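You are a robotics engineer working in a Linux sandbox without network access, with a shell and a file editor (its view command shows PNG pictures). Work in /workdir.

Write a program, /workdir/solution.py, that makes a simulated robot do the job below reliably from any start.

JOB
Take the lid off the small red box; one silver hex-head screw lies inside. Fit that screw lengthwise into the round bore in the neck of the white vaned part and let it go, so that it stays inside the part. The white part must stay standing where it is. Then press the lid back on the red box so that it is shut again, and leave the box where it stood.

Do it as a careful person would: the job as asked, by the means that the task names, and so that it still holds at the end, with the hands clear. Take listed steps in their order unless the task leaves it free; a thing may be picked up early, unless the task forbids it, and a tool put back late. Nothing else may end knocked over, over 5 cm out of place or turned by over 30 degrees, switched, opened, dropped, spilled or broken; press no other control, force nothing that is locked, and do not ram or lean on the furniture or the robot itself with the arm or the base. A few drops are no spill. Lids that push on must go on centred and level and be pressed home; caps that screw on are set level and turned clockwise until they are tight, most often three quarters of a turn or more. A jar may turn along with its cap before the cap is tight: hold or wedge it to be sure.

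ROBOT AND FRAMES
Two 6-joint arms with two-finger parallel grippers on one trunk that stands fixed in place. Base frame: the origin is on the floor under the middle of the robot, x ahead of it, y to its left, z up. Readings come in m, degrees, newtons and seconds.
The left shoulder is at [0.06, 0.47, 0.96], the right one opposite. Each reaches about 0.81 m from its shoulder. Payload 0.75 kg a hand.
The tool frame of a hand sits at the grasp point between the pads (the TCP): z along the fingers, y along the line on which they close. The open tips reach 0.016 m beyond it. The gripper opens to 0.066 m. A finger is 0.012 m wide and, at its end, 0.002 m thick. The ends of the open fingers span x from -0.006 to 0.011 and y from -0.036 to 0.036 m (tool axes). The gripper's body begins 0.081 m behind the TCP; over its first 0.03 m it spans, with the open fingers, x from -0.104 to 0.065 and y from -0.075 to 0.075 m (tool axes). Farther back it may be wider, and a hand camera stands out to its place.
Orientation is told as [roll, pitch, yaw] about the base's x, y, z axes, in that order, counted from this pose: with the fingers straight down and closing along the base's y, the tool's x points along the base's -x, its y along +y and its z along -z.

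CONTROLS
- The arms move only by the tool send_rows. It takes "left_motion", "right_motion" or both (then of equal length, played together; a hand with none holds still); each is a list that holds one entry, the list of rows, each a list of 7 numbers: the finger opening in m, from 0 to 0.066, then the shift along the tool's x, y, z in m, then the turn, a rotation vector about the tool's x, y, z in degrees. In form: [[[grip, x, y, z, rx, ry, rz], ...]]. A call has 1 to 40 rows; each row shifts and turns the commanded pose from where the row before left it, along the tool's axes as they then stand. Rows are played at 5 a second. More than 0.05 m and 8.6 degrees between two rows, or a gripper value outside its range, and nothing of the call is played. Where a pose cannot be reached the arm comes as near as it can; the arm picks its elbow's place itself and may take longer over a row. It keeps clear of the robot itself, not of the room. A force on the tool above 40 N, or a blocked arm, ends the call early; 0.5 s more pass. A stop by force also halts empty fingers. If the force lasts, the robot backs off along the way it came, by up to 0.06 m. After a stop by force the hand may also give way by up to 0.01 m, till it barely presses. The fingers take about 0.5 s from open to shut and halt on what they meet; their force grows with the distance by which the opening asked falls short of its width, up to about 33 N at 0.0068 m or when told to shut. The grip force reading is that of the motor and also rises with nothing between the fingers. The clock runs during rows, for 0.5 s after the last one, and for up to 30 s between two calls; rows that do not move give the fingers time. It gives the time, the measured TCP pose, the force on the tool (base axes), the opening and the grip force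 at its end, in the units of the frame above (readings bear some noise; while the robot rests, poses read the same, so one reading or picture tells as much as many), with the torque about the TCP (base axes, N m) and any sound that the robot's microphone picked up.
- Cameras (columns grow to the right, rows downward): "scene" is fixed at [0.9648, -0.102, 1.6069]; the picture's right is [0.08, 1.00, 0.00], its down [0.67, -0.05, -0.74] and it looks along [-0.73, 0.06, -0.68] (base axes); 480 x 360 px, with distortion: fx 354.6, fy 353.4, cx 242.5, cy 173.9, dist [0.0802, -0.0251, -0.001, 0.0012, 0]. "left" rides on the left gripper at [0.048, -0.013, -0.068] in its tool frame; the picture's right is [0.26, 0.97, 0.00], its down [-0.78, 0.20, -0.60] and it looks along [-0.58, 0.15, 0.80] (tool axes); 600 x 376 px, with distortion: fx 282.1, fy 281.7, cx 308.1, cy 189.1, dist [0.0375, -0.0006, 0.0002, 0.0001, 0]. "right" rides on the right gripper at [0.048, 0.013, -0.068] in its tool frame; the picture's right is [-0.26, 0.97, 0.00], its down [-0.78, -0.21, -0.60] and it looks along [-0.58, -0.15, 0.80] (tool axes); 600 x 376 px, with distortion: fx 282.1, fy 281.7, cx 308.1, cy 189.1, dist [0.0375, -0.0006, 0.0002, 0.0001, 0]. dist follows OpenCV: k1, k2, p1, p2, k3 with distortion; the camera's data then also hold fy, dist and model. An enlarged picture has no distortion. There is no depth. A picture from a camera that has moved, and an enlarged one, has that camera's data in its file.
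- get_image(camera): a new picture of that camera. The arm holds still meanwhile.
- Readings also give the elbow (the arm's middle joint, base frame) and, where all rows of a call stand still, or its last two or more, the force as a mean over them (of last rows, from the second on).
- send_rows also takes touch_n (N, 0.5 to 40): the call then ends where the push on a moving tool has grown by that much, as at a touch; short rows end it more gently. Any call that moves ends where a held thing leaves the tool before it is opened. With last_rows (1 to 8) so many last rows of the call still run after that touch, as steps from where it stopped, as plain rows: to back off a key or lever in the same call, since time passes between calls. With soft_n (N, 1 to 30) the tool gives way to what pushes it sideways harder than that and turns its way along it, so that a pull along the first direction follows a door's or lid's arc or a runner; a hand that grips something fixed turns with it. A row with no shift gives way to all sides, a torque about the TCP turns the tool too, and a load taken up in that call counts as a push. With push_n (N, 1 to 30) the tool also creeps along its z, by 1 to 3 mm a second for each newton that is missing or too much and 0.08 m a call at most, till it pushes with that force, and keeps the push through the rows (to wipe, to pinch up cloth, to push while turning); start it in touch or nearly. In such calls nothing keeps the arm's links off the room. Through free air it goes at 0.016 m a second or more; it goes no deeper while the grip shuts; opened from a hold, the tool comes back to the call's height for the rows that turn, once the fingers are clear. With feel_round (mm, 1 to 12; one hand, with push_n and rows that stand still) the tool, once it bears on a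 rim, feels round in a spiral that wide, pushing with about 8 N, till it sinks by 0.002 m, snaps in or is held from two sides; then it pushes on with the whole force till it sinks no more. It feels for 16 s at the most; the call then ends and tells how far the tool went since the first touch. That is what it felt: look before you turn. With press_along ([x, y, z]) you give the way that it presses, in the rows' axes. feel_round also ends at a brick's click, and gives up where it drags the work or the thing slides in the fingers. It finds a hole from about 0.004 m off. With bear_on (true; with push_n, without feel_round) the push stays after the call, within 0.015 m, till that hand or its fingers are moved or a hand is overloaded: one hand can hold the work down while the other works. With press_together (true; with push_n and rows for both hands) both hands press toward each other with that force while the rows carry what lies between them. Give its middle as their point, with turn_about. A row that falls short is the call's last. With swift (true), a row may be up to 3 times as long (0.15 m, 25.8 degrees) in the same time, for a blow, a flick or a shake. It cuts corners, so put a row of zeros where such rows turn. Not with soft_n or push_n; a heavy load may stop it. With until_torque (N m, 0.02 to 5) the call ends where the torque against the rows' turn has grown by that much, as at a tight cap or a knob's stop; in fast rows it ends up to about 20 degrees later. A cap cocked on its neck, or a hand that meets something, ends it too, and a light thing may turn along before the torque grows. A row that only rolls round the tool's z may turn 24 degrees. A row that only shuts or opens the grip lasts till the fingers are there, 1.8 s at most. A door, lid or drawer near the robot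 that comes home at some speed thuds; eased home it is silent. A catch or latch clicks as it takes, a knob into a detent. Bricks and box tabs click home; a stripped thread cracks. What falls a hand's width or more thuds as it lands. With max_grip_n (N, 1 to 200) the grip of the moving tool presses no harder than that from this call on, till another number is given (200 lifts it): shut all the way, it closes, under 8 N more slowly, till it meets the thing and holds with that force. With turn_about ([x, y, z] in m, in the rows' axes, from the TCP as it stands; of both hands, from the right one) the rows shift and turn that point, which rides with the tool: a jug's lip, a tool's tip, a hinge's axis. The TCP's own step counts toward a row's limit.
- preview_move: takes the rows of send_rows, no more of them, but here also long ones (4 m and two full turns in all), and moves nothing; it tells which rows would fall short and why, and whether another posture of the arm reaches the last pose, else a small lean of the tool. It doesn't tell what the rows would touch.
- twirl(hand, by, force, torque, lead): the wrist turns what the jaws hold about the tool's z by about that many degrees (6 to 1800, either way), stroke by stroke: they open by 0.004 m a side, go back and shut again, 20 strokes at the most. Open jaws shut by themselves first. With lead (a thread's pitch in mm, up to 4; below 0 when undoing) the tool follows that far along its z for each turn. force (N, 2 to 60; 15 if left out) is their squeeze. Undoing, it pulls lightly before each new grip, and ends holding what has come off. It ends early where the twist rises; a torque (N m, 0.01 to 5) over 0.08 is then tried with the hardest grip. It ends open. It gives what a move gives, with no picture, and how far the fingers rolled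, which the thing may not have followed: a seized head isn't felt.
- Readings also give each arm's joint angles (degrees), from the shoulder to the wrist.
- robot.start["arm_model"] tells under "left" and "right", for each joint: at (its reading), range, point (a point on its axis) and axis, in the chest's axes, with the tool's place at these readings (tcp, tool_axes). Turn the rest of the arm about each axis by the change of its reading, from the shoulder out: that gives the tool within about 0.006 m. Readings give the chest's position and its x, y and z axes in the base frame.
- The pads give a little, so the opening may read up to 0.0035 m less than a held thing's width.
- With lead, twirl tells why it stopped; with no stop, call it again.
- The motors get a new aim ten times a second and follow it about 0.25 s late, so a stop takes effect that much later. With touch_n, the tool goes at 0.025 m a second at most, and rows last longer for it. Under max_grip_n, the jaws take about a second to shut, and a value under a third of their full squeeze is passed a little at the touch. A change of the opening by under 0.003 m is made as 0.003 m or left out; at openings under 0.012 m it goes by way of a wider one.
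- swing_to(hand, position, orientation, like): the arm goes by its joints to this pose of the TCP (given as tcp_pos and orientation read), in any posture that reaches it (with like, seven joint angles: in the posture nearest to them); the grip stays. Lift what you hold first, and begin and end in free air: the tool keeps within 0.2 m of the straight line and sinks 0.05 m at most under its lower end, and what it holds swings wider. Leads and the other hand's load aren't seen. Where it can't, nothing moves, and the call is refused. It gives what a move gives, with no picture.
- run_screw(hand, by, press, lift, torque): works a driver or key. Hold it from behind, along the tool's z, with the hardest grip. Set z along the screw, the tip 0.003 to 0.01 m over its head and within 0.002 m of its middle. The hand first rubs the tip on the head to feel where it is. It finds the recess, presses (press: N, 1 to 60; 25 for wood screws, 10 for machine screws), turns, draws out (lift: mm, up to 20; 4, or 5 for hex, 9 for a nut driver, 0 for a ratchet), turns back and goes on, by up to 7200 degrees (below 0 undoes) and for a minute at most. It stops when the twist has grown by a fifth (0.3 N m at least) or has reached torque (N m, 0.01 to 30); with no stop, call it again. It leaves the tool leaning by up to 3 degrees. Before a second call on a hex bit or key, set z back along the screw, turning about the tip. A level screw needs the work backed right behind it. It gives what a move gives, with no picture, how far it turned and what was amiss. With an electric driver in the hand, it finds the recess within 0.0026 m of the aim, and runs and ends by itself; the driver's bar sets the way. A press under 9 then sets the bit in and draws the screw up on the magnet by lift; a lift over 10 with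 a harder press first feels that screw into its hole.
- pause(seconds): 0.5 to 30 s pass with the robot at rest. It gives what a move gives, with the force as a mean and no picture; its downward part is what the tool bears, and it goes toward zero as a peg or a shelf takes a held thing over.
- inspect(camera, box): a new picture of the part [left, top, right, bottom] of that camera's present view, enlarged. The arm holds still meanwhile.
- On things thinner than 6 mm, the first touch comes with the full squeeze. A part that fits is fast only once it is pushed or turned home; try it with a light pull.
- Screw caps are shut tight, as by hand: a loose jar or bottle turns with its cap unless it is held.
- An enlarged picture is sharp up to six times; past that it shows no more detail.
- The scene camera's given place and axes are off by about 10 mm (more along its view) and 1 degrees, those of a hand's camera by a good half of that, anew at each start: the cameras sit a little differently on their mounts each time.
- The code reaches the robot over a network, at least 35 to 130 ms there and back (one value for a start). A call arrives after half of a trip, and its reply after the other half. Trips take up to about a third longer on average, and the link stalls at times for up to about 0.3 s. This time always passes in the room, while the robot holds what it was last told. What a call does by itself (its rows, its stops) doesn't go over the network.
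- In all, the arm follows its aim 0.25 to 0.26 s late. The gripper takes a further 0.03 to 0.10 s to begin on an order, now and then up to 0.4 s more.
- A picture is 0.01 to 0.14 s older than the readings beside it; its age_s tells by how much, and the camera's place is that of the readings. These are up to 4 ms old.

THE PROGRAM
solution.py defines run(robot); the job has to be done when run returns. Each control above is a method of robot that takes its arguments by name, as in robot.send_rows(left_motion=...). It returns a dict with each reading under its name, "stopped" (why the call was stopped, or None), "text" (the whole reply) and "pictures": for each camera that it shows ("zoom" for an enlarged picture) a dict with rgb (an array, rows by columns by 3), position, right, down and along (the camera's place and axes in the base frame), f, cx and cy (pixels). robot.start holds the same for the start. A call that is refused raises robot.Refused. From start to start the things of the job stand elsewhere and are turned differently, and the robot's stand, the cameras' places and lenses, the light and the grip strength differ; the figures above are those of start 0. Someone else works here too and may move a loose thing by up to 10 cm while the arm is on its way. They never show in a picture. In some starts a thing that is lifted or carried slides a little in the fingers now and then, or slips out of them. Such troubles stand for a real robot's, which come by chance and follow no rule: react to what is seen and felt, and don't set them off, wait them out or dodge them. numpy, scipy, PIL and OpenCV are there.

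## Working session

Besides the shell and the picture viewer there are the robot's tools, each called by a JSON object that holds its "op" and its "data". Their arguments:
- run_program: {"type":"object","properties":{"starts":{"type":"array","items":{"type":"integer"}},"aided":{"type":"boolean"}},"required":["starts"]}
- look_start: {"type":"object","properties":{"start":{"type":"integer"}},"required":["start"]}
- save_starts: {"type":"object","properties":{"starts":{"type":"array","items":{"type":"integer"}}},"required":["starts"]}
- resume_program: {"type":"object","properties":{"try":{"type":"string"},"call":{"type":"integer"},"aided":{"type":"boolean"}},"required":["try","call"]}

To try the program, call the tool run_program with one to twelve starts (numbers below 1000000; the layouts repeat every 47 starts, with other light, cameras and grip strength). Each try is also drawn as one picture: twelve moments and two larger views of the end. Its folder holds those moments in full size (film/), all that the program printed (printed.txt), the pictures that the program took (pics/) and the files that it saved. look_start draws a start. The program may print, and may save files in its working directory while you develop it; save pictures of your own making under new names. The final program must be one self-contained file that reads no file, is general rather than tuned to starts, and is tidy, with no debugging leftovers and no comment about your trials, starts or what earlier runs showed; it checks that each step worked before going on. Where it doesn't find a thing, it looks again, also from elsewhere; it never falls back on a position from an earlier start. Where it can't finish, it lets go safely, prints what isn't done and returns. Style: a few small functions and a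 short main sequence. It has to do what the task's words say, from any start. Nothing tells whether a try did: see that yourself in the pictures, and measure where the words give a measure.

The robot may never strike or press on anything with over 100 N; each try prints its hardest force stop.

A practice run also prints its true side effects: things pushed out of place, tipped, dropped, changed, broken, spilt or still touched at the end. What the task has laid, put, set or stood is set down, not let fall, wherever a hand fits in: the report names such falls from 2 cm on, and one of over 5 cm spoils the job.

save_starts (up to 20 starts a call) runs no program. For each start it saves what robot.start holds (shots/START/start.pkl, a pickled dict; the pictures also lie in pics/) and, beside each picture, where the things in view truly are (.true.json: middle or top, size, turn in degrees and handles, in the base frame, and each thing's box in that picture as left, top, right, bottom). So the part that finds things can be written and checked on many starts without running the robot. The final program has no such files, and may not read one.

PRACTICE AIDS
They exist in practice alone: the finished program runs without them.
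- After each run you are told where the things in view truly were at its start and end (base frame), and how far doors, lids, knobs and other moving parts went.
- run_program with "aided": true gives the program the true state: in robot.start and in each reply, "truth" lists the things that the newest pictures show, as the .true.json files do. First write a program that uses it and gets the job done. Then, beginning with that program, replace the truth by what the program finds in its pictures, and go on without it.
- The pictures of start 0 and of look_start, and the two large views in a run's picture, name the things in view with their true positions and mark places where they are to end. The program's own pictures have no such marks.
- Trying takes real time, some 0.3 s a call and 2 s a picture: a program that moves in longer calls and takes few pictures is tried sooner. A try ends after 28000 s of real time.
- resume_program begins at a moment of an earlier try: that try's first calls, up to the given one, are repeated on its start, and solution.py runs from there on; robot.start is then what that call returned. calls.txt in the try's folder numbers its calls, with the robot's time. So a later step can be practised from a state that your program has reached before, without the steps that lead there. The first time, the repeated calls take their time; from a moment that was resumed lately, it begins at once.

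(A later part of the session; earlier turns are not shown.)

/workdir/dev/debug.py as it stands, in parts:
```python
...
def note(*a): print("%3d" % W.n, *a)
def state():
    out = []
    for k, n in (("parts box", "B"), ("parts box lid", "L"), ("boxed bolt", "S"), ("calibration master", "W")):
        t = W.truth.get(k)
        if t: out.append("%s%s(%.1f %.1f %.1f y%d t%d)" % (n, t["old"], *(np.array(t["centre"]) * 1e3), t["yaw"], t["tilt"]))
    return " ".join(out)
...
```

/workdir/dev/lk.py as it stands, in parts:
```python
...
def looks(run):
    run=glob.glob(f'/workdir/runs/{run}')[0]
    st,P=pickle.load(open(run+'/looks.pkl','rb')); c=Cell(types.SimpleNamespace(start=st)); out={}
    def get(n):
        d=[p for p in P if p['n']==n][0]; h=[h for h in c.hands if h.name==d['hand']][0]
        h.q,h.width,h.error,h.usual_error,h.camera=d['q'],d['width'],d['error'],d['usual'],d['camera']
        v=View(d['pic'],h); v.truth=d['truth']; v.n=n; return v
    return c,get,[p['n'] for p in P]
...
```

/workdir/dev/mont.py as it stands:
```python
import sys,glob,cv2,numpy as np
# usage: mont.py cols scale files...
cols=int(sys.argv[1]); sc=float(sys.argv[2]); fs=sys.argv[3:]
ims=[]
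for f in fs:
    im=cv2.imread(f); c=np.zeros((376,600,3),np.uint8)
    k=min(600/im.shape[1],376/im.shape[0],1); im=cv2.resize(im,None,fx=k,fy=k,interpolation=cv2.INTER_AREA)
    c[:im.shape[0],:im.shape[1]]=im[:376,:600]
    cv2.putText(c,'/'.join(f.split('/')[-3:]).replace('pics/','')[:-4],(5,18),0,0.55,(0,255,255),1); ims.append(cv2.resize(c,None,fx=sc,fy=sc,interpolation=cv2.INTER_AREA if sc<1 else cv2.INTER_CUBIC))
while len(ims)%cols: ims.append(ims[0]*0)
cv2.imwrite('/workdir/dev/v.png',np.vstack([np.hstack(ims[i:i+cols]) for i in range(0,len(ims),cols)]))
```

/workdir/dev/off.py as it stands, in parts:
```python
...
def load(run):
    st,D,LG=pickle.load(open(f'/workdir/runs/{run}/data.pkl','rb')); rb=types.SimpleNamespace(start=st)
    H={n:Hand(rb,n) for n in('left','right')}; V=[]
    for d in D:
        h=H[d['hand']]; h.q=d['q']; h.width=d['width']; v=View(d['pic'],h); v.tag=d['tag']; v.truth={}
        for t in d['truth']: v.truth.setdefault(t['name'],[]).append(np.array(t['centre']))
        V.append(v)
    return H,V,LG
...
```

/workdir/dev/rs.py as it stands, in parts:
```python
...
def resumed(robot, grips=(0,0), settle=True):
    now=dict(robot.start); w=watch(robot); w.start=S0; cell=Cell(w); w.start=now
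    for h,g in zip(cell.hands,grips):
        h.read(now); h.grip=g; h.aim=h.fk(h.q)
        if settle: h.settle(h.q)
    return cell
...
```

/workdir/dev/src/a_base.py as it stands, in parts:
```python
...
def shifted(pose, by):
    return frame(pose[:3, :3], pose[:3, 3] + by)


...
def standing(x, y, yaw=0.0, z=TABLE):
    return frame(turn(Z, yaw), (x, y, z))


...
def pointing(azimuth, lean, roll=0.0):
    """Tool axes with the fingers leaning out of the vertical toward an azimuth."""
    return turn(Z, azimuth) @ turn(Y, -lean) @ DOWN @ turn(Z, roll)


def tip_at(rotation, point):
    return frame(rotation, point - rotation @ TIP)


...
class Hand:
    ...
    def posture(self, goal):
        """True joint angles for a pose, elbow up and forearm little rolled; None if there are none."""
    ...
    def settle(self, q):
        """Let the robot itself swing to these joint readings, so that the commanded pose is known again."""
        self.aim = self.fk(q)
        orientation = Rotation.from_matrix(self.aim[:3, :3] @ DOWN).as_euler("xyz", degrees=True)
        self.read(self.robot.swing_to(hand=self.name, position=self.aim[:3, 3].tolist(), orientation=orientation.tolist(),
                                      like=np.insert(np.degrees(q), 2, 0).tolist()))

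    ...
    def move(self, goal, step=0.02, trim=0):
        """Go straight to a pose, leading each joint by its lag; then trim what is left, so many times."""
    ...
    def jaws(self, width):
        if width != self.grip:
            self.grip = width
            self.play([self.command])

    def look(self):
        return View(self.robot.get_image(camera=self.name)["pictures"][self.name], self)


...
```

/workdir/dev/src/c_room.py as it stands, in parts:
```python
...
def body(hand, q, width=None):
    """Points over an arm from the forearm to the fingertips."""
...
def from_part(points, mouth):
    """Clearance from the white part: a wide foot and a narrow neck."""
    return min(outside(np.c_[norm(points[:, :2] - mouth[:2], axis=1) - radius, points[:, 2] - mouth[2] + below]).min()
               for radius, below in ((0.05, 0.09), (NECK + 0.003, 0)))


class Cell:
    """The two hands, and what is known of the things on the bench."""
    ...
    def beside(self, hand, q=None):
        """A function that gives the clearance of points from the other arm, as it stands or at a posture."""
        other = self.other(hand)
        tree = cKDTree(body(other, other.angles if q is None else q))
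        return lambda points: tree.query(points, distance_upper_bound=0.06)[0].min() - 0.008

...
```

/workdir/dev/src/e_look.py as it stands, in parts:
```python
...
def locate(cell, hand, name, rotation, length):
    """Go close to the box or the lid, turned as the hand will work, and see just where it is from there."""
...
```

```bash
cd /workdir; cat dev/src/f_job.py dev/src/d_plan.py
```

```text
# ---------------------------------------------------------------- the steps of the job

def withdraw(hand, length=0.06):
    """Draw the hand back along its fingers."""
    hand.move(shifted(hand.pose, -length * hand.pose[:3, 2]))


def let_go(hand, width=OPEN):
    hand.relax()
    hand.jaws(width)
    hand.load = NOTHING
    withdraw(hand)


def take_handle(cell, hand, name, grip):
    """Pinch the handle of the shut box or of the loose lid by its ends."""
    goal = lambda: (cell.lid if name == "lid" else lid_on(cell.box)) @ grip
    locate(cell, hand, name, goal()[:3, :3], 0.17)
    hand.move(shifted(goal(), -0.03 * goal()[:3, 2]), trim=1)
    hand.move(goal(), 0.008, trim=2)
    note("  at handle", (hand.pose - goal())[:3, 3] * 1e3)  # dbg
    hand.relax()
    hand.jaws(0)
    note("  gripped", hand.width, state())  # dbg
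    if abs(hand.width - 2 * HANDLE[1]) > 0.005:
        raise Trouble("the fingers missed the handle")


def carry_box(cell, hand, stand):
    """Carry the shut box by its handle, just above the bench, to a new place."""
    grip = inv(cell.box) @ hand.pose
    hand.move(shifted(hand.pose, 0.005 * Z), 0.005)
    hand.move(shifted(stand @ grip, 0.005 * Z), 0.012)
    hand.move(stand @ grip, 0.005, trim=1)
    cell.box = stand


def pull_apart(lifter, holder, inward):
    """Press the box's wall against the grip on its handle and draw the lid up, harder and harder."""
    rest, point = {hand: hand.q for hand in (lifter, holder)}, apply(holder.pose, TIP)
    for push, lift in LADDER:
        force = push * inward - lift * Z
        heard = play({hand: np.linspace(hand.command, rest[hand] + hand.pushing(sign * force, point), 3)[1:]
                      for hand, sign in ((lifter, -1), (holder, 1))})
        note("  pull", push, lift, heard, (apply(holder.pose, TIP) - point) * 1e3, (lifter.pose - lifter.fk(rest[lifter] + lifter.error))[:3, 3] * 1e3, state())  # dbg
        if "pop" in heard:
            return True
        if norm(apply(holder.pose, TIP) - point) > 0.02:
            break
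    return False


LADDER = ((5, 0), (7, 1.5), (9, 3), (11, 4.5), (13, 6), (15, 8), (17, 10))


def take_lid_off(cell):
    """One hand takes the lid's handle, the other holds the box back by its end wall."""
    lifter, grip, stand, (push, inward) = opening_plan(cell)
    holder = cell.other(lifter)
    note("plan", lifter.name, (stand - cell.box)[:2, 3], round(yaw_of(stand)), np.degrees(holder.posture(stand @ push)))  # dbg
    check_part(cell, lifter, lifter.posture(lid_on(cell.box) @ grip))
    take_handle(cell, lifter, "box", grip)
    cell.home = cell.box if cell.home is None else cell.home
    if distance(cell.box, stand) > 0.015 or abs(yaw_of(inv(stand) @ cell.box)) > 8:
        carry_box(cell, lifter, stand)
    check_part(cell, holder, holder.posture(stand @ push))
    locate(cell, holder, "box", (cell.box @ push)[:3, :3], 0.22)
    holder.jaws(0)
    holder.move(cell.box @ shifted(push, -0.012 * inward), trim=1)
    holder.move(cell.box @ push, 0.005, trim=1)
    inward = cell.box[:3, :3] @ inward
    popped = pull_apart(lifter, holder, inward)
    snapshot(cell)  # dbg
    if popped:
        cell.shut = False
        lifter.move(shifted(lifter.pose, 0.025 * Z), 0.01)
    holder.move(shifted(holder.pose, -0.02 * inward + 0.005 * Z), 0.01)
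    withdraw(holder, 0.03)
    park(cell, holder)
    if not popped:
        raise Trouble("the lid did not come off")
    lay_lid(cell, lifter, grip)


def lay_lid(cell, hand, grip):
    """Lay the lid that a hand holds on a bare place of the bench."""
    grip = inv(fit_held_lid(hand.look(), inv(grip)))
    spot = lid_spot(cell, hand, grip)
    hand.move(shifted(hand.pose, (TABLE + 0.085 - hand.pose[2, 3]) * Z))
    hand.load = apply(inv(grip), LID_POINTS)
    travel(cell, hand, hand.posture(shifted(spot @ grip, 0.03 * Z)))
    hand.move(shifted(spot @ grip, -0.002 * Z), 0.006)
    note("  lid laid", state())  # dbg
    cell.lid = spot
    let_go(hand)


def screw_in_box(cell, view):
    """The screw's pose in the frame of the open box, if this view shows both."""
    found = recognise(view, OPEN_BOX, cell.box, in_the_way(cell, view.hand, "box"))
    if found is None:
        return None
    cell.box, view.hand.error = found[:2]
    inside = view.covered(apply(cell.box, slab(*BOX[:2] - WALL, 0.003, [BOX[2]])), 0)
    floor = view.covered(apply(cell.box, slab(*BOX[:2] - WALL, 0.003, [FLOOR, HEAD])), 0)
    screw = find_screw(view, TABLE + FLOOR, inside & floor & view.clear())
    return None if screw is None else inv(cell.box) @ screw


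def take_screw(cell):
    """Find the screw in the box and pick it up by its shank; gives the hand and its grip."""
    looker = min(cell.hands, key=lambda hand: norm(hand.points[1] - cell.box[:3, 3]))
    park(cell, cell.other(looker))
    screw = search(cell, looker, apply(cell.box, 0.02 * Z), lambda view: screw_in_box(cell, view), TABLE + 0.08,
                   cost=lambda choice: norm((choice[1] - cell.box[:3, 3]) * [1, 1, 0.3]))
    if screw is None:
        raise Trouble("the screw is not to be seen")
    note("screw", screw[:2, 3] * 1e3, round(yaw_of(screw), 1), state())  # dbg
    for hand in (looker, cell.other(looker)):
        grip = screw_plan(cell, hand, cell.box @ screw, cell.box)
        if grip is not None:
            break
        park(cell, hand)
    else:
        raise Trouble("no hand can both reach the screw and the bore")
    goal = lambda: cell.box @ screw @ grip
    check_part(cell, hand, hand.posture(goal()))
    locate(cell, hand, "box", goal()[:3, :3], 0.17)
    hand.jaws(0.022)
    hand.move(shifted(goal(), -0.05 * goal()[:3, 2]), trim=2)
    snapshot(cell, hand)  # dbg
    hand.move(goal(), 0.006, trim=2)
    note("  at screw", hand.name, (hand.pose - goal())[:3, 3] * 1e3, state())  # dbg
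    snapshot(cell, hand)  # dbg
    hand.relax()
    hand.jaws(0)
    note("  gripped", hand.width, state())  # dbg
    if not 0.004 < hand.width < HEAD + 0.003:
        raise Trouble("the fingers missed the screw")
    hand.load = apply(inv(grip), SCREW_POINTS)
    hand.move(shifted(hand.pose, 0.065 * Z), 0.01)
    snapshot(cell, hand)  # dbg
    return hand, grip


def fit_screw(cell):
    """Lower the screw into the bore and let it go."""
    hand, grip = take_screw(cell)
    pose, depth = insertion(cell, hand, grip)
    check_part(cell, hand, hand.posture(mouth_view(hand, pose, cell.mouth)), 1)
    travel(cell, hand, hand.posture(mouth_view(hand, pose, cell.mouth)))
    mouth = find_mouth(hand.look(), cell.mouth, 0.03, in_the_way(cell, hand))
    if mouth is None:
        raise Trouble("the bore is not to be seen")
    hand.move(shifted(pose, mouth + (depth + 0.012) * Z), trim=2)
    note("  over bore", mouth * 1e3, state())  # dbg
    snapshot(cell, hand)  # dbg
    hand.move(shifted(pose, mouth), 0.006, trim=1)
    note("  in bore", hand.width, state())  # dbg
    snapshot(cell, hand)  # dbg
    hand.relax()
    hand.jaws(0.035)
    hand.load = NOTHING
    note("  released", state())  # dbg
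    hand.move(shifted(hand.pose, 0.02 * Z - 0.05 * hand.pose[:3, 2]))
    park(cell, hand)


def press_lid_on(cell):
    """Take the lid from the bench, centre it over the box and press till it snaps."""
    for hand in sorted(cell.hands, key=lambda hand: norm(hand.points[1] - cell.box[:3, 3])):
        ways = [(grip, turned) for grip in handle_grips(cell, hand, cell.lid) for turned in (frame(), frame(turn(Z, 180)))
                if handle_posture(cell, hand, lid_on(cell.box) @ turned, grip) is not None
                and abs(yaw_of(inv(cell.lid) @ cell.box @ turned)) < 120]
        if ways:
            break
    else:
        raise Trouble("no hand reaches both the lid and the box")
    (grip, turned), seat = ways[0], lambda: lid_on(cell.box) @ turned
    park(cell, cell.other(hand))
    check_part(cell, hand, hand.posture(seat() @ grip))
    locate(cell, hand, "box", (seat() @ grip)[:3, :3], 0.17)
    error_at_box = hand.error
    take_handle(cell, hand, "lid", grip)
    hand.move(shifted(hand.pose, 0.03 * Z), 0.01)
    grip, cell.lid = inv(fit_held_lid(hand.look(), inv(grip))), None
    hand.load, hand.error = apply(inv(grip), LID_POINTS), error_at_box
    travel(cell, hand, hand.posture(shifted(seat() @ grip, 0.04 * Z)))
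    hand.move(shifted(seat() @ grip, 0.004 * Z), 0.01, trim=2)
    note("  over box", (hand.pose - seat() @ grip)[:3, 3] * 1e3, state())  # dbg
    hand.move(seat() @ grip, 0.004)
    rest = hand.q
    for force in (4, 8, 12, 17, 23):
        heard = hand.play([rest + hand.pushing(-force * Z, apply(hand.pose @ inv(grip), 0 * Z))] * 2)
        note("  press", force, heard, state())  # dbg
        if "snap" in heard:
            cell.shut = True
            break
    hand.relax()
    if cell.shut:
        carry_box(cell, hand, cell.home)
    let_go(hand)
    park(cell, hand)
    note("end", state())  # dbg


def run(robot):
    robot = watch(robot)  # dbg
    cell = Cell(robot)
    for hand in cell.hands:
        hand.settle(hand.posture(home(hand)))
    for step in (survey, take_lid_off, fit_screw, press_lid_on):
      for attempt in range(3):
        try:
            step(cell)
            note("done", step.__name__, state())  # dbg
            break
        except Trouble as trouble:
            print("Not done:", step.__name__, trouble)
            if "moved" not in str(trouble) and "where it was" not in str(trouble) or min(h.grip for h in cell.hands) < 0.01:
                return

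# ---------------------------------------------------------------- choosing poses

def first(items):
    return next((item for item in items if item is not None), None)


def lid_on(box):
    return shifted(box, BOX[2] * Z)


def handle_grips(cell, hand, lid):
    """Ways to pinch the handle by its ends, as tool poses in the lid's frame, the most upright first."""
    for lean, roll in product((0, 12, -12, 24, -24, 34, -34), (0, 180)):
        rotation = pointing(0, lean, roll)
        grip = tip_at(rotation, 0.0135 * Z + 0.008 * rotation[:, 2])
        if handle_posture(cell, hand, lid, grip) is not None:
            yield grip


def handle_posture(cell, hand, lid, grip):
    """The posture for a grip on the handle, if the lid can also be looked at from just behind it."""
    pose = lid @ grip
    if cell.posture(hand, view_pose(hand, pose[:3, :3], lid[:3, 3] + 0.01 * Z * np.sign(TABLE + 0.02 - lid[2, 3]), 0.17), OPEN) is None:
        return None
    return cell.posture(hand, pose, OPEN, tips=False)


def wall_push(cell, hand, box, beside):
    """A pose in the box's frame that sets the shut fingers against an end wall, and that wall's inward normal."""
    for skew, end, lean, roll in product((0, 15, -15, 28, -28, 40, -40), (1, -1), (62, 54), (35, -35, 0, 60, -60)):
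        inward = -end * Y
        push = tip_at(pointing(-90 * end + skew, lean, roll), -inward * (BOX[1] + 0.002) + 0.031 * Z)
        poses = [box @ shifted(push, -0.012 * inward), view_pose(hand, (box @ push)[:3, :3], apply(box, 0.035 * Z), 0.22), box @ push]
        if all(map(hand.reaches, poses)) and all(cell.posture(hand, pose, width, 0.014, beside=beside) is not None
                                                 for pose, width in zip(poses, (0, OPEN, 0))):
            return push, inward
    return None


def wall_gap(points):
    """How far points in the box's frame keep inside its walls."""
    low = points[points[:, 2] < BOX[2] + 0.002]
    return (BOX[:2] - WALL - np.abs(low[:, :2])).min()


def screw_grips(screw, box=None):
    """Ways to pinch a lying screw across its shank, as tool poses in its frame, with the opening for each."""
    ways = []
    for end, lean, roll, along in product((1, -1), (0, 12, 24, 32), (0, 180), (-0.018, -0.009, 0, 0.009, 0.016)):
        side = 0 if box is None else np.degrees(np.arctan(apply(inv(screw) @ box, along * Y)[0] / 0.05))
        rotation = turn(Y, side) @ pointing(90 * end, lean, roll)
        grip = tip_at(rotation, along * Y + (0.0085 + 0.002 * abs(side) / 20) * Z + 0.006 * rotation[:, 2])
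        gap = 1 if box is None else wall_gap(apply(inv(box) @ screw @ grip, finger_points(0.022)))
        if gap > -0.002:
            ways.append((min(gap, 0.002) - 0.05 * abs(along + 0.012 * end) - 0.00002 * abs(lean - 20), grip))
    return [grip for _, grip in sorted(ways, key=lambda way: -way[0])]


def insertion(cell, hand, grip):
    """A tool pose, counted from the mouth, that holds a screw so gripped upright with its lower end in the bore."""
    at = lambda pose: shifted(pose, cell.mouth)
    for depth, skew, end in product((0.024, 0.014), (20, -20, 40, -40, 0, 60, -60, 80, -80), (1, -1)):
        upright = frame(turn(X, 90 * end), (SCREW / 2 - depth) * Z) @ shifted(grip, -HEAD / 2 * Z)
        heading = np.degrees(np.arctan2(upright[1, 2], upright[0, 2]))
        pose = frame(turn(Z, hand.azimuth(cell.mouth) + skew - heading)) @ upright
        poses = [at(shifted(pose, (depth + 0.015) * Z)), mouth_view(hand, pose, cell.mouth)]
        if (pose[2, 2] < 0.01 and all(map(hand.reaches, poses)) and cell.posture(hand, at(pose), 0.03, 0.005) is not None
                and all(cell.posture(hand, p, 0.01) is not None for p in poses)):
            return pose, depth
    return None


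def mouth_view(hand, pose, mouth):
    """The pose, turned like the given one or tipped down from it, from which the mouth is looked at."""
    lean = np.degrees(np.arccos(-pose[2, 2]))
    across = np.cross(Z, pose[:3, 2])
    rotation = turn(across / norm(across), max(lean - (68 if pose[2, 0] > 0 else 35), 0)) @ pose[:3, :3]
    return view_pose(hand, rotation, mouth, 0.18, True)


def screw_plan(cell, hand, screw, box=None):
    """A grip with which this hand can both take the screw and put it into the bore."""
    for grip in screw_grips(screw, box):
        pose = screw @ grip
        poses = [shifted(pose, -0.06 * pose[:3, 2]), view_pose(hand, pose[:3, :3], (screw if box is None else box)[:3, 3] + 0.035 * Z, 0.17)]
        if (all(map(hand.reaches, poses)) and cell.posture(hand, pose, 0.022, 0.012, tips=False) is not None
                and all(cell.posture(hand, p, OPEN) is not None for p in poses) and insertion(cell, hand, grip)):
            return grip
    return None


def opening_plan(cell):
    """Which hand takes the handle and how, where it sets the box, and how the other hand holds the box there."""
    box, shifts = cell.box, np.arange(-0.18, 0.181, 0.03)
    grips = {hand: list(handle_grips(cell, hand, lid_on(box))) for hand in cell.hands}
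    for dx, dy, yaw in sorted(product(shifts[2:8], shifts, (0, 20, -20, 40, -40, 60, -60)),
                              key=lambda s: np.hypot(s[0], s[1]) + abs(s[2]) / 600):
        stand = standing(box[0, 3] + dx, box[1, 3] + dy, yaw_of(box) + yaw)
        if not all(cell.room_for(pose, 0.004) for pose in steps(box, stand, 0.03, 30)[::-1]) and distance(box, stand) + abs(yaw) > 0.001:
            continue
        for lifter, holder in permutations(cell.hands):
            for grip in grips[lifter][:3]:
                q = handle_posture(cell, lifter, lid_on(stand), grip)
                push = q is not None and wall_push(cell, holder, stand, cell.beside(holder, q))
                if push and any(screw_plan(cell, hand, shifted(stand, FLOOR * Z), stand) is not None for hand in cell.hands):
                    return lifter, grip, stand, push
    raise Trouble("the two hands cannot both reach the box")


def lid_spot(cell, hand, grip):
    """A bare place near the box on which this hand can lay the lid."""
    shifts = np.arange(-0.24, 0.241, 0.02)
    for dx, dy, yaw in sorted(product(shifts, shifts, (0, 30, -30, 60, -60, 90, -90)), key=lambda s: np.hypot(s[0], s[1]) + abs(s[2]) / 1000):
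        spot = standing(cell.box[0, 3] + dx, cell.box[1, 3] + dy, yaw_of(hand.pose @ inv(grip)) + yaw)
        if (cell.room_for(spot, 0.008) and from_block(apply(spot, LID_POINTS), cell.box, SLABS["box"]) > 0.022
                and from_block(apply(spot @ grip, finger_points(OPEN)), cell.box, SLABS["box"]) > 0.015
                and handle_posture(cell, hand, spot, grip) is not None):
            return spot
    raise Trouble("there is no bare place for the lid")
```

```bash
cd /workdir; cat dev/src/c_room.py dev/src/e_look.py
```

```text
# ---------------------------------------------------------------- keeping clear

def shell(low, high, gap=0.012):
    """Points over the faces of a block."""
    axes = [np.linspace(a, b, int((b - a) / gap) + 2) for a, b in zip(low, high)]
    points = np.array(list(product(*axes)))
    return points[(np.isclose(points, low) | np.isclose(points, high)).any(1)]


def finger_points(width, sides=(1, -1)):
    z, knots = np.arange(0.016, -0.076, -0.005), [-0.075, -0.047, -0.03, -0.01, 0.016]
    xs = [np.interp(z, knots, v) for v in ([-0.02, -0.03, -0.021, -0.012, -0.003], [0.02, 0.03, 0.021, 0.014, 0.008])]
    ys = [np.interp(z, knots, v) + width / 2 for v in ([0.007, 0.006, 0.004, 0.002, 0], [0.027, 0.027, 0.022, 0.013, 0.002])]
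    return np.vstack([np.c_[x, side * y, z] for x, y, side in product(xs, ys, sides)])


GRIPPER = np.vstack([shell([-0.02, -0.075, -0.098], [0.02, 0.075, -0.075]),
                     shell([-0.105, -0.025, -0.137], [-0.058, 0.025, -0.093]),
                     shell([0.042, -0.03, -0.092], [0.065, 0.03, -0.062]),
                     shell([-0.038, -0.033, -0.23], [0.033, 0.033, -0.09], 0.018)])


OVERHEAD = ([0.51, 0.12, 1.17], [0.57, 0.02, 1.05])    # the scanner and its leads fill the room beyond these corners
SLABS = {"box": np.array([LID[0], LID[1], BOX[2] + HANDLE[2]]), "lid": np.array([LID[0], LID[1], HANDLE[2]])}
LID_POINTS = shell(LID * [-1, -1, 0], LID, 0.02)
SCREW_POINTS = shell([-HEAD / 2, -SCREW / 2, 0.002], [HEAD / 2, SCREW / 2, HEAD], 0.02)
FOREARM = np.array([[radius * c, radius * s, along] for radius, (c, s, _), along in product([0.04], circle(1, 0, 8), np.arange(0, 0.25, 0.03))])


def body(hand, q, width=None):
    """Points over an arm from the forearm to the fingertips."""
    points, axes = hand.pivots(q)
    across = np.cross(axes[2], axes[3])
    forearm = frame(np.c_[axes[2], across, axes[3] * np.sign(axes[3] @ (points[2] - points[4]))], points[4])
    tool = np.vstack([finger_points(hand.grip if width is None else width), GRIPPER])
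    return np.vstack([apply(hand.fk(q), tool), apply(forearm, FOREARM)])


def outside(excess):
    """Signed distance from a solid, given how far each point lies beyond each of its faces."""
    return norm(np.maximum(excess, 0), axis=1) + np.minimum(excess.max(1), 0)


def from_block(points, pose, size):
    p = apply(inv(pose), points)
    return outside(np.c_[np.abs(p[:, :2]) - size[:2], p[:, 2] - size[2], -p[:, 2]]).min()


def from_part(points, mouth):
    """Clearance from the white part: a wide foot and a narrow neck."""
    return min(outside(np.c_[norm(points[:, :2] - mouth[:2], axis=1) - radius, points[:, 2] - mouth[2] + below]).min()
               for radius, below in ((0.05, 0.09), (NECK + 0.003, 0)))


class Cell:
    """The two hands, and what is known of the things on the bench."""

    def __init__(self, robot):
        self.hands = [Hand(robot, "left"), Hand(robot, "right")]
        self.box = self.lid = self.mouth = self.home = self.free = self.tall = None
        self.shut = True

    def other(self, hand):
        return self.hands[hand is self.hands[0]]

    def beside(self, hand, q=None):
        """A function that gives the clearance of points from the other arm, as it stands or at a posture."""
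        other = self.other(hand)
        tree = cKDTree(body(other, other.angles if q is None else q))
        return lambda points: tree.query(points, distance_upper_bound=0.06)[0].min() - 0.008

    def gap(self, points):
        """Clearance from the bench, the things that stand on it (but for the red ones) and what hangs over it."""
        above = points[:, 2] - PART_TOP
        gaps = [(points[:, 2] - TABLE).min() + 0.008] + [np.max(corner - points, axis=1).min() for corner in OVERHEAD]
        if self.tall is None:
            return min(*gaps, above.min())
        return min(*gaps, np.maximum(lookup(self.tall, points), above).min(), from_part(points, self.mouth))

    def red_gap(self, points):
        poses = {"box": self.box, "lid": self.lid}
        return min([from_block(points, pose, SLABS[name]) for name, pose in poses.items() if pose is not None], default=1)

    def room_for(self, pose, margin):
        """Whether the bench is bare under a box or lid at this pose."""
        points = apply(pose, LID_POINTS)
        return lookup(self.free, points).min() > margin and from_part(points, self.mouth) > 0.02

    def posture(self, hand, pose, width, margin=0.015, tips=True, beside=None):
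        """Joint angles for a pose, if it is in reach with a bent wrist and clear of things; else None."""
        q = hand.posture(pose)
        if q is None or abs(q[4]) < 0.25:
            return None
        points = body(hand, q, width)
        points = points if tips else points[norm(points - pose[:3, 3], axis=1) > 0.045]
        return q if min(self.gap(points), (beside or self.beside(hand))(points)) > margin else None


def home(hand):
    return frame(DOWN, (0.27, 0.36 * hand.side, 1.12))


def retreats(hand, q):
    """A posture, and the same with the hand raised and drawn in, more and more."""
    pose = hand.fk(q)
    inward = turn(Z, hand.azimuth(pose[:3, 3])) @ -X
    poses = [shifted(pose, up * Z + back * inward) for up, back in sorted(product((0, 0.06, 0.13, 0.2), (0, 0.08, 0.16)), key=sum)[1:]]
    return [q] + [p for p in map(hand.posture, poses) if p is not None and np.abs(p - q).max() < 1.5]


def travel(cell, hand, goal):
    """Swing to a posture, by way of other postures where things are in the way."""
    if goal is None:
        raise Trouble(f"the {hand.name} hand does not reach")
    beside = cell.beside(hand)

    def gap(q):
        points = np.vstack([body(hand, q), apply(hand.fk(q), hand.load)])
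        return min(cell.gap(points), cell.red_gap(points), beside(points))

    need = min(0.028, gap(hand.angles), max(gap(goal), 0.008)) - 0.004
    clear = lambda a, b: all(gap(q) > need for q in np.linspace(a, b, int(np.abs(b - a).sum() / 0.07) + 2))
    if clear(hand.angles, goal):
        return hand.swing(goal)
    starts, ends = ([q for q in retreats(hand, end) if clear(q, end)] for end in (hand.angles, goal))
    for detour in ([], [hand.posture(home(hand))]):
        for i, j in sorted(product(range(len(starts)), range(len(ends))), key=sum):
            way = [starts[i], *detour, ends[j]]
            if all(map(clear, way, way[1:])):
                return hand.swing(*way[i == 0:], *[goal][:j])
    raise Trouble(f"the {hand.name} hand has no clear way")


def park(cell, hand):
    hand.error = hand.usual_error
    if distance(hand.pose, home(hand)) > 0.04:
        travel(cell, hand, hand.posture(home(hand)))
    hand.jaws(hand.grip if len(hand.load) else OPEN)


def view_pose(hand, rotation, target, length, laden=False):
    """The pose from which the camera sees a target at this distance: between the open fingers, or past a load."""
    ray = turn(X, 15 * hand.side) @ turn(Y, -14) @ Z if laden else turn(Y, -21) @ Z
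    return frame(rotation, target - rotation @ (hand.camera[:3, 3] * [1, laden, 1] + length * ray))


def outlooks(cell, hand, target, lengths, height=TABLE):
    """Clear postures that keep the hand above a height and show a target, each with the camera's place."""
    found = []
    for azimuth, lean, roll in product((-30, 0, 30), (0, 20, 40, 55), (-50, 0, 50, -130, 130)):
        for length in lengths:
            pose = view_pose(hand, pointing(hand.azimuth(target) + azimuth, lean, roll), target, length, len(hand.load) > 0)
            if hand.reaches(pose) and apply(pose, np.vstack([TIP, GRIPPER]))[:, 2].min() > height + 0.03:
                q = cell.posture(hand, pose, hand.grip, 0.03)
                if q is not None and cell.red_gap(body(hand, q)) > 0.03:
                    found.append((q, (pose @ hand.camera)[:3, 3]))
                    break
    return found

# ---------------------------------------------------------------- looking for things

SWEEPS = ((0, 0.06), (0, 0.0), (15, 0.03))    # lean of the hand, and where a row of views begins


def sweep(cell, hand, lean, start):
    """Views of the bench from a row of places above it."""
    views = []
    for y in start + 0.13 * np.arange(3):
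        travel(cell, hand, hand.posture(frame(pointing(0, lean), (0.28, y * hand.side, 1.09))))
        views.append(hand.look())
    park(cell, hand)
    return views


def spread_out(choices, count):
    """So many of the outlooks, as unlike each other as can be."""
    chosen = sorted(choices, key=lambda choice: norm(choice[0][[3, 5]]))[:1]
    while chosen and len(chosen) < min(count, len(choices)):
        chosen.append(max(choices, key=lambda c: min(norm((c[0] - d[0]) * [2, 2, 2, 1, 1, 0.5]) for d in chosen)))
    return [posture for posture, _ in chosen]


def calibrate_arms(cell, box):
    """Find the errors of the joint readings from views of the box; gives the box's pose and the views."""
    sightings = []
    for hand in cell.hands:
        for posture in spread_out(outlooks(cell, hand, apply(box, 0.03 * Z), (0.22, 0.26, 0.3, 0.35, 0.4), PART_TOP), 5):
            travel(cell, hand, posture)
            view = hand.look()
            found = recognise(view, SHUT_BOX, box)
            sightings += [(view, found[2])] if found else []
        park(cell, hand)
    if min(sum(view.hand is hand for view, _ in sightings) for hand in cell.hands) < 2:
        raise Trouble("a hand does not get a good sight of the box")
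    box, errors, miss = fit_red(sightings, SHUT_BOX, box)
    note("calibrated", len(sightings), round(miss, 2), *[np.degrees(e) for e in errors.values()])  # dbg
    if miss > 5:
        raise Trouble("the views of the box disagree")
    for hand in cell.hands:
        hand.error = hand.usual_error = errors[hand]
    return box, [view for view, _ in sightings]


def survey(cell):
    """Find the box and the white part, calibrate cameras and arms, and map the bench."""
    views, box = [], None
    for row in SWEEPS:
        for hand in cell.hands:
            views += sweep(cell, hand, *row)
            calibrate_camera(hand, [view for view in views if view.hand is hand])
        if box is None:
            seen = max(filter(None, (recognise(view, SHUT_BOX) for view in views)), key=lambda found: len(found[2]), default=None)
            box, more = calibrate_arms(cell, seen[0]) if seen else (None, [])
        mouth = None if box is None else first(find_mouth(view, box[:3, 3], 0.45) for view in views[::-1])
        if mouth is not None:
            cell.box, cell.mouth = box, np.r_[mouth[:2], PART_TOP]
            cell.free, cell.tall = map_bench(views + more, box, mouth)
            return
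    raise Trouble("the red box and the white part were not both found")


def search(cell, hand, target, spot, height=PART_TOP, cost=None):
    """What spot() finds in a view: first from outlooks on the target, then from all over the bench."""
    choices, hand.error = outlooks(cell, hand, target, (0.2, 0.25, 0.3, 0.36), height), hand.usual_error
    for posture in [min(choices, key=cost)[0]] * bool(cost and choices) + spread_out(choices, 2):
        travel(cell, hand, posture)
        found = spot(hand.look())
        if found is not None:
            return found
    park(cell, hand)
    lookers = [h for h in cell.hands if h.pose[2, 3] > PART_TOP]
    return first(spot(view) for row in SWEEPS for looker in lookers for view in sweep(cell, looker, *row))


def in_the_way(cell, hand, name=None):
    """The bodies that may hide a thing from this hand's camera."""
    other, red = cell.other(hand), {"box": (cell.box, OPEN_BOX), "lid": (cell.lid, LOOSE_LID)}
    bodies = [apply(other.pose, points) for points in (finger_points(other.width, [1]), finger_points(other.width, [-1]), GRIPPER)]
    bodies += [apply(pose, np.vstack(shape)) for key, (pose, shape) in red.items() if name not in (None, key) and pose is not None]
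    return bodies + [apply(hand.pose, hand.load)]


def check_part(cell, hand, near, within=0.12):
    """Before a hand takes up a posture near the white part, see that the part still stands where it did."""
    if near is None or from_part(body(hand, near), cell.mouth) > within:
        return
    mouth = search(cell, hand, cell.mouth, lambda view: find_mouth(view, cell.mouth, 0.14, in_the_way(cell, view.hand)),
                   cost=lambda choice: norm((choice[0] - near) * [2, 2, 2, 1, 1, 0.5]) + 3 * norm((choice[1] - cell.mouth)[:2]))
    if mouth is None:
        raise Trouble("the white part is not to be seen")
    if norm((mouth - cell.mouth)[:2]) > 0.022:
        cell.mouth = np.r_[mouth[:2], PART_TOP]
        raise Trouble("the white part has been moved")


def locate(cell, hand, name, rotation, length):
    """Go close to the box or the lid, turned as the hand will work, and see just where it is from there."""
    known, shape = getattr(cell, name), LOOSE_LID if name == "lid" else SHUT_BOX if cell.shut else OPEN_BOX
    target, hand.error = apply(known, 0.01 * Z if name == "lid" else 0.035 * Z), hand.usual_error
    spot = lambda view: recognise(view, shape, known, in_the_way(cell, view.hand, name))
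    travel(cell, hand, hand.posture(view_pose(hand, rotation, target, length)))
    close = spot(hand.look())
    found = close or search(cell, hand, target, spot)
    if found is None:
        raise Trouble(f"the {name} is not to be seen")
    twist = (yaw_of(inv(known) @ found[0]) + 90) % 180 - 90
    setattr(cell, name, standing(*found[0][:2, 3], yaw_of(known) + twist))
    note("  located", name, hand.name, (found[0] - known)[:2, 3] * 1e3, round(twist, 1), np.degrees(found[1] - hand.usual_error), off_truth(name, found[0]))  # dbg
    if not close or distance(found[0], known) > 0.035 or abs(twist) > 20:
        raise Trouble(f"the {name} is not where it was")
    hand.error = found[1]
```

```bash
cd /workdir; cat dev/debug.py dev/rs.py dev/mk.sh dev/x0.py dev/build.sh; echo ------; cat dev/t.py; ls runs | tail -8
```

```text
import time, pickle
np.set_printoptions(precision=1, suppress=True, linewidth=220)
class Watch:
    def __init__(s, robot):
        s.robot, s.start, s.Refused, s.truth, s.t, s.n, s.pics = robot, robot.start, robot.Refused, {}, 0, 0, []
        s.take(robot.start)
    def take(s, r):
        s.t = r.get("time_s", s.t)
        for k in s.truth: s.truth[k]["old"] = "~"
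        for t in r.get("truth", []) or []: s.truth[t["name"]] = dict(t, old="")
        for l in r["text"].splitlines():
            if not l.startswith(("left_", "right_", "chest", "time_s", "truth", "arm_model")) and s.n and "picture" not in l and "joints allow" not in l and l != "taken": print("   TEXT", s.n, l[:260])
    def __getattr__(s, k):
        def f(**a):
            r = getattr(s.robot, k)(**a); s.n += 1; s.take(r); return r
        return f
def watch(robot):
    global W
    W = Watch(robot); return W
def note(*a): print("%3d" % W.n, *a)
def state():
    out = []
    for k, n in (("parts box", "B"), ("parts box lid", "L"), ("boxed bolt", "S"), ("calibration master", "W")):
        t = W.truth.get(k)
        if t: out.append("%s%s(%.1f %.1f %.1f y%d t%d)" % (n, t["old"], *(np.array(t["centre"]) * 1e3), t["yaw"], t["tilt"]))
    return " ".join(out)
def off_truth(name, pose):
    t = W.truth.get({"box": "parts box", "lid": "parts box lid"}[name])
    return t and ("off", (pose[:2, 3] - t["centre"][:2]) * 1e3)
def snapshot(cell, hand=None):
    if W.truth: W.get_image(camera=hand.name if hand else "scene")
_look = Hand.look
def _logged(self):
    p = self.robot.get_image(camera=self.name)["pictures"][self.name]
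    W.pics.append(dict(n=W.n, hand=self.name, pic=p, q=self.q, width=self.width, error=self.error, usual=self.usual_error, camera=self.camera, truth={k: dict(v) for k, v in W.truth.items()}))
    return View(p, self)
Hand.look = _logged
_run = run
def run(robot):
    t = time.process_time()
    try: _run(robot)
    finally:
        print("cpu", round(time.process_time() - t), "sim", W.t, "calls", W.n)
        pickle.dump((dict(robot.start), W.pics), open("looks.pkl", "wb"))
# build a resume experiment: python3 dev/rs.py START body.py
import sys,pickle,glob,numpy as np
s=pickle.load(open('/workdir/shots/%s/start.pkl'%sys.argv[1],'rb'))
def lit(o):
    if isinstance(o,dict): return {k:lit(v) for k,v in o.items() if k not in('rgb','text','truth')}
    if isinstance(o,np.ndarray): return o.tolist()
    if isinstance(o,(list,tuple)): return [lit(v) for v in o]
    if isinstance(o,np.generic): return o.item()
    return o
src=''.join(open(f).read() for f in sorted(glob.glob('/workdir/dev/src/[a-s]_*.py')))+open('/workdir/dev/debug.py').read()
src+='\nS0=%r\n'%lit(s)+'''
def resumed(robot, grips=(0,0), settle=True):
    now=dict(robot.start); w=watch(robot); w.start=S0; cell=Cell(w); w.start=now
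    for h,g in zip(cell.hands,grips):
        h.read(now); h.grip=g; h.aim=h.fk(h.q)
        if settle: h.settle(h.q)
    return cell
'''+open(sys.argv[2]).read()
open('/workdir/solution.py','w').write(src)
mk () 
{ 
    cat dev/x0.py > solution.py;
    printf 'def run(robot):\n    x=X(robot)\n%s\n' "$1" >> solution.py
}
import numpy as np
from scipy.spatial.transform import Rotation as Rot
np.set_printoptions(precision=1, suppress=True, linewidth=220)
class X:
    def __init__(s, robot):
        s.robot=robot; s.S=dict(robot.start); s.g={'left':0.0,'right':0.0}; s.p0={h:np.array(s.S[h+'_tcp_pos']) for h in s.g}; s.popped=False
    def R(s,h): return Rot.from_euler('xyz',s.S[h+'_orientation'],degrees=True).as_matrix()@np.diag([-1,1,-1.])
    def go(s,l=(0,0,0),r=(0,0,0),lr=(0,0,0),rr=(0,0,0),n=1,pad=1,tag='',**k):
        a={}
        for h,d,w in (('left',l,lr),('right',r,rr)):
            R=s.R(h); a[h+'_motion']=[[[s.g[h],*(R.T@np.array(d)/1e3/n).tolist(),*(R.T@np.array(w)/n).tolist()]]*n+[[s.g[h]]+[0.]*6]*pad]
        s.S=s.robot.send_rows(**a,**k); S=s.S
        T=' '.join('%s(%d %d %d y%d t%d)'%(t['name'][-3:],*np.round(np.array(t['centre'])*1e3),t['yaw'],t['tilt']) for t in S.get('truth',[]) if 'box' in t['name'])
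        H=[l for l in S['text'].splitlines() if 'heard' in l]
        print(tag,'l',l,'r',r,*(('rot',lr,rr) if any(lr) or any(rr) else ()),'|L',(S['left_tcp_pos']-s.p0['left'])*1e3,np.array(S['left_contact_force']),'|R',(S['right_tcp_pos']-s.p0['right'])*1e3,np.array(S['right_contact_force']),T,H,S['stopped'] or '')
        s.popped|='pop' in ' '.join(H)
        return s.popped or S['stopped']
cd /workdir
if [ "$1" = final ]; then cat dev/src/[a-s]_*.py | grep -v '# dbg$' > solution.py; else cat dev/src/[a-s]_*.py dev/debug.py $2 > solution.py; fi
python3 -c "import ast;ast.parse(open('solution.py').read())"; wc -l solution.py
------
N=7
def run(robot):
    cell=resumed(robot); B,A=cell.hands
    a0,b0=A.pose,B.pose
    B.move(shifted(b0,0.010*Y+0.004*Z),0.005); A.move(shifted(a0,-0.003*Z),0.004,trim=1)
    B.move(shifted(b0,0.002*Y+0.002*Z),0.004,trim=1); note('at',state())
    rest={h:h.q for h in cell.hands}; point=apply(B.pose,TIP); a1=A.pose
    def show(*a): note(*a,(apply(B.pose,TIP)-point)*1e3,(A.pose-a1)[:3,3]*1e3,np.degrees(spin(A.pose[:3,:3]@a1[:3,:3].T)),state())
    for push,a,b in [(N/2,-3,-2),(N,-3,-4),(N,-3,-5),(N,-3,-6)]+[(N,a,-6) for a in (-1,0,1,2,3,4,5,6)]:
        f={A:push*Y+a*Z,B:-push*Y+b*Z}
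        heard=play({h:np.linspace(h.command,rest[h]+h.pushing(f[h],point),3)[1:] for h in f})
        show(push,a,b,heard)
        if 'pop' in heard: return
044_start1
045_start1
046_start1
047_start1
048_start1
049_start1
050_start1
051_start1
```

View /workdir/start0/pics/000_left.png

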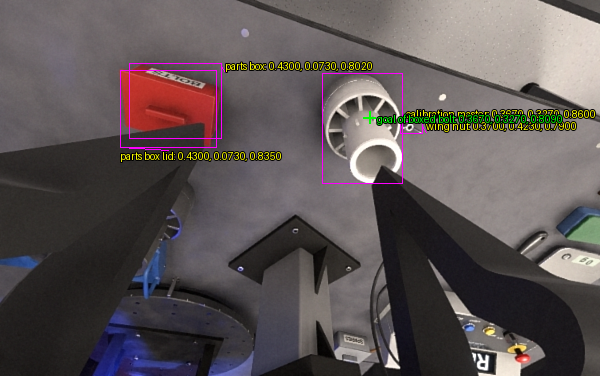

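```bash
cd /workdir; cat runs/022_start1/printed.txt | cut -c1-260 | head -40; sed -n 50,70p runs/022_start1/calls.txt | cut -c1-200; ls runs/022_start1 runs/022_start1/pics | head -60
```

```text
 18   sighting left (array([ 394. , -108.7]), np.float64(0.7))
 21   sighting left (array([ 390.2, -101. ]), np.float64(1.5))
 23   sighting left (array([403.9, -95.9]), np.float64(1.0))
 26   sighting left (array([391.2, -99.4]), np.float64(0.4))
 28   sighting left (array([401.8, -96.8]), np.float64(2.1))
 32   sighting right (array([355.6, -98.5]), np.float64(-2.2))
 34   sighting right (array([ 390.9, -109.2]), np.float64(-0.3))
 37   sighting right (array([ 393.1, -112.2]), np.float64(-0.0))
 40   sighting right (array([ 380.3, -103.7]), np.float64(-1.4))
 43   sighting right (array([ 395.5, -122.2]), np.float64(0.8))
 44 calibrated 10 4.41 [ 0.7 -1.5  2.1 -2.5 -2.6 -1.3] [ 0.4 -0.1  0.  -2.5 -0.2 -0.4]
 44    no mouth 0.06
 44    no mouth 0.07
 44    no mouth 0.07
 44    no mouth 0.02
 44    mouth [432.5 136.  941.9] 0.4 0.93
 44 done survey B(380.0 -110.0 802.0 y-90 t0) L(380.0 -110.0 835.0 y-90 t0) W(433.0 131.0 860.0 y160 t0)
 44 plan right [0. 0.] 0 [ 56.7  40.7 100.7 -12.  -23.7 -26.6]
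 46    mouth [437.4 129.  944.9] 0.7 0.66
 49   located box right [-6.6 -3.6] 0.1 [-0.1  0.   0.2  0.8  0.4 -0. ] ('off', array([-1.7, -5. ]))
 52   at handle [-0.3  0.5  0.2]
 54   gripped 0.049 B(380.0 -110.0 802.0 y-90 t0) L(380.0 -110.0 835.0 y-90 t0) W(433.0 131.0 860.0 y160 t0)
 57    mouth [434.9 135.5 941. ] 0.38 0.61
 59   located box left [ 3.  11.8] 1.0 [-0.1  0.5  0.2  0.4  0.2  0.6] ('off', array([1.2, 7.8]))
   HEARD 64 heard: pop
 64   pull 5 0 heard: pop [ 0.9 -0.2  0.7] [ 4.1 -1.3  2. ] B(385.0 -113.0 803.0 y-88 t0) L(385.0 -111.0 837.0 y-90 t1) W(433.0 131.0 860.0 y160 t0)
 71 held lid [ 2.8 -0.  -0.5] [-0.1  1.3  0.2] [0.1 0.4 3.7]
 74   lid laid B(383.0 -120.0 802.0 y-87 t0) L(382.0 -239.0 790.0 y-89 t1) W(433.0 131.0 860.0 y160 t0)
 77 done take_lid_off B(383.0 -120.0 802.0 y-87 t0) L(382.0 -238.0 790.0 y-89 t0) W(433.0 131.0 860.0 y160 t0)
 81    streak 0.0581 0.0086 750
 81    streak 0.0282 0.0023 106
 81 screw [-0.4 12.1] -1.7 B(383.0 -120.0 802.0 y-87 t0) L(382.0 -238.0 790.0 y-89 t0) S(382.0 -107.0 793.0 y-87 t0) W(433.0 131.0 860.0 y160 t0)
 85    no mouth 0.1
 87    no mouth 0.04
 89    mouth [439.9 116.2 938.9] 0.52 0.57
Not done: fit_screw the white part has been moved
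cpu 7 sim 241.1 calls 89
50 158.4 s send_rows
51 159.2 s send_rows
52 160.6 s send_rows
53 161.3 s send_rows
54 162.8 s send_rows
55 164.0 s send_rows
56 171.6 s send_rows
57 171.7 s get_image
58 180.0 s send_rows
59 180.1 s get_image
60 181.6 s send_rows
61 182.3 s send_rows
62 183.5 s send_rows
63 184.2 s send_rows
64 185.2 s send_rows
65 185.3 s get_image
66 186.4 s send_rows
67 187.6 s send_rows
68 188.6 s send_rows
69 197.2 s send_rows
70 199.1 s send_rows
runs/022_start1:
calls.txt
film
film.png
looks.pkl
pics
printed.txt
solution.py

runs/022_start1/pics:
000_left.json
000_left.png
000_right.json
000_right.png
000_scene.json
000_scene.png
005_left.json
005_left.png
007_left.json
007_left.png
010_left.json
010_left.png
014_right.json
014_right.png
016_right.json
016_right.png
019_right.json
019_right.png
023_left.json
023_left.png
027_left.json
027_left.png
030_left.json
030_left.png
035_left.json
035_left.png
038_left.json
038_left.png
044_right.json
044_right.png
047_right.json
047_right.png
051_right.json
051_right.png
055_right.json
055_right.png
059_right.json
059_right.png
064_right.json
064_right.png
067_right.json
067_right.png
077_left.json
077_left.png
079_left.json
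079_left.png
086_scene.json
086_scene.png
093_right.json
093_right.png
```

```bash
cd /workdir; python3 - <<'E'
import pickle,numpy as np
s,p=pickle.load(open('runs/022_start1/looks.pkl','rb'))
d={}
for q in p: d[q['hand']]=q
open('dev/c1.py','w').write('CAL=%r\n'%{h:(d[h]['usual'].tolist(),d[h]['camera'].tolist()) for h in d}+'''
def ready(robot,grips,settle=True):
    cell=resumed(robot,grips,settle)
    for h in cell.hands:
        h.error=h.usual_error=np.array(CAL[h.name][0]); h.camera=np.array(CAL[h.name][1])
    cell.box=standing(0.380,-0.110,0); cell.mouth=np.array([0.433,0.131,PART_TOP])
    Cell.gap=lambda self,points: min((points[:,2]-TABLE).min()+0.008,from_part(points,self.mouth))
    return cell
''')
E
cat dev/c1.py > dev/t.py; cat >> dev/t.py <<'E'
def run(robot):
    cell=ready(robot,(OPEN,0),False); B,A=cell.hands
    B.settle(B.q)
    w=0.03; d=np.array([1,-1,0])/2**.5
    corner=np.array([-BOX[0],BOX[1],0.026])
    hold=tip_at(pointing(-45,52,0),corner+d*(w/2))
    print(np.degrees(B.posture(cell.box@hold)), cell.gap(body(B,B.posture(cell.box@hold),w)), cell.beside(B)(body(B,B.posture(cell.box@hold),w)))
    locate(cell,B,'box',hold[:3,:3],0.2)
    B.jaws(w+0.008)
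    B.move(cell.box@shifted(hold,-0.03*d),trim=1)
    B.move(cell.box@shifted(hold,-0.003*d),0.005,trim=1)
    note('at',(B.pose-cell.box@hold)[:3,3]*1e3,B.width,state())
    B.look(); W.get_image(camera='scene')
E
python3 dev/rs.py 1 dev/t.py
```

```text
(no output)
```

{"op": "resume_program", "data": {"try": "022_start1", "call": 54, "aided": true}}

```text
start 1: the program ran to its end; ended at 184 s after 11 calls; force stops 0; side effects: red box is still touched; red box/cap is still touched; picture: runs/052_start1/film.png
truly, at the start (base frame, m): parts box middle [0.38, -0.11, 0.802], turned -90.0 degrees; calibration master middle [0.433, 0.131, 0.86], turned 160.0 degrees; parts box lid middle [0.38, -0.11, 0.835], turned -90.0 degrees; wing nut middle [0.32, 0.24, 0.79], turned -90.0 degrees; swirler casting middle [0.56, -0.135, 0.86], turned 170.0 degrees; swirler casting middle [0.57, 0.005, 0.86], turned -170.0 degrees
truly, at the end (base frame, m): parts box middle [0.381, -0.111, 0.803], turned -90.0 degrees; calibration master middle [0.433, 0.131, 0.86], turned 160.0 degrees; parts box lid middle [0.381, -0.111, 0.836], turned -90.0 degrees; swirler casting middle [0.56, -0.135, 0.86], turned 170.0 degrees; swirler casting middle [0.57, 0.005, 0.86], turned -170.0 degrees; wing nut middle [0.32, 0.24, 0.79], turned -90.0 degrees; blue component rack middle [0.735, -0.185, 0.83], turned -90.0 degrees; swirler casting middle [0.735, -0.308, 0.864], turned 180.0 degrees
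[ 67.3  39.9  94.7  76.2 -17.9 -61.3] 0.03001030021537409 0.005878932366189256
  4   located box left [ 9.1 12.6] 1.6 [ 0.1  0.4 -0.2  0.2  0.2  1.7] ('off', array([ 9.1, 13.6]))
  9 at [-2.5  0.3 -0.1] 0.0384 B(381.0 -111.0 803.0 y-90 t0) L(381.0 -111.0 836.0 y-90 t0) W(433.0 131.0 860.0 y160 t0)
```

```bash
cd /workdir; ls runs/052_start1/pics; cat runs/052_start1/calls.txt | tail -12; python3 dev/mont.py 2 1.4 $(ls runs/052_start1/pics/*_left.png | tail -2) $(ls runs/052_start1/pics/*_scene.png | tail -1)
```

```text
079_left.json
079_left.png
086_left.json
086_left.png
087_scene.json
087_scene.png
54 162.8 s send_rows
55 163.6 s swing_to
56 172.4 s send_rows
57 178.2 s send_rows
58 178.2 s get_image
59 179.3 s send_rows
60 180.4 s send_rows
61 181.2 s send_rows
62 183.1 s send_rows
63 183.8 s send_rows
64 183.9 s get_image
65 184.0 s get_image
```

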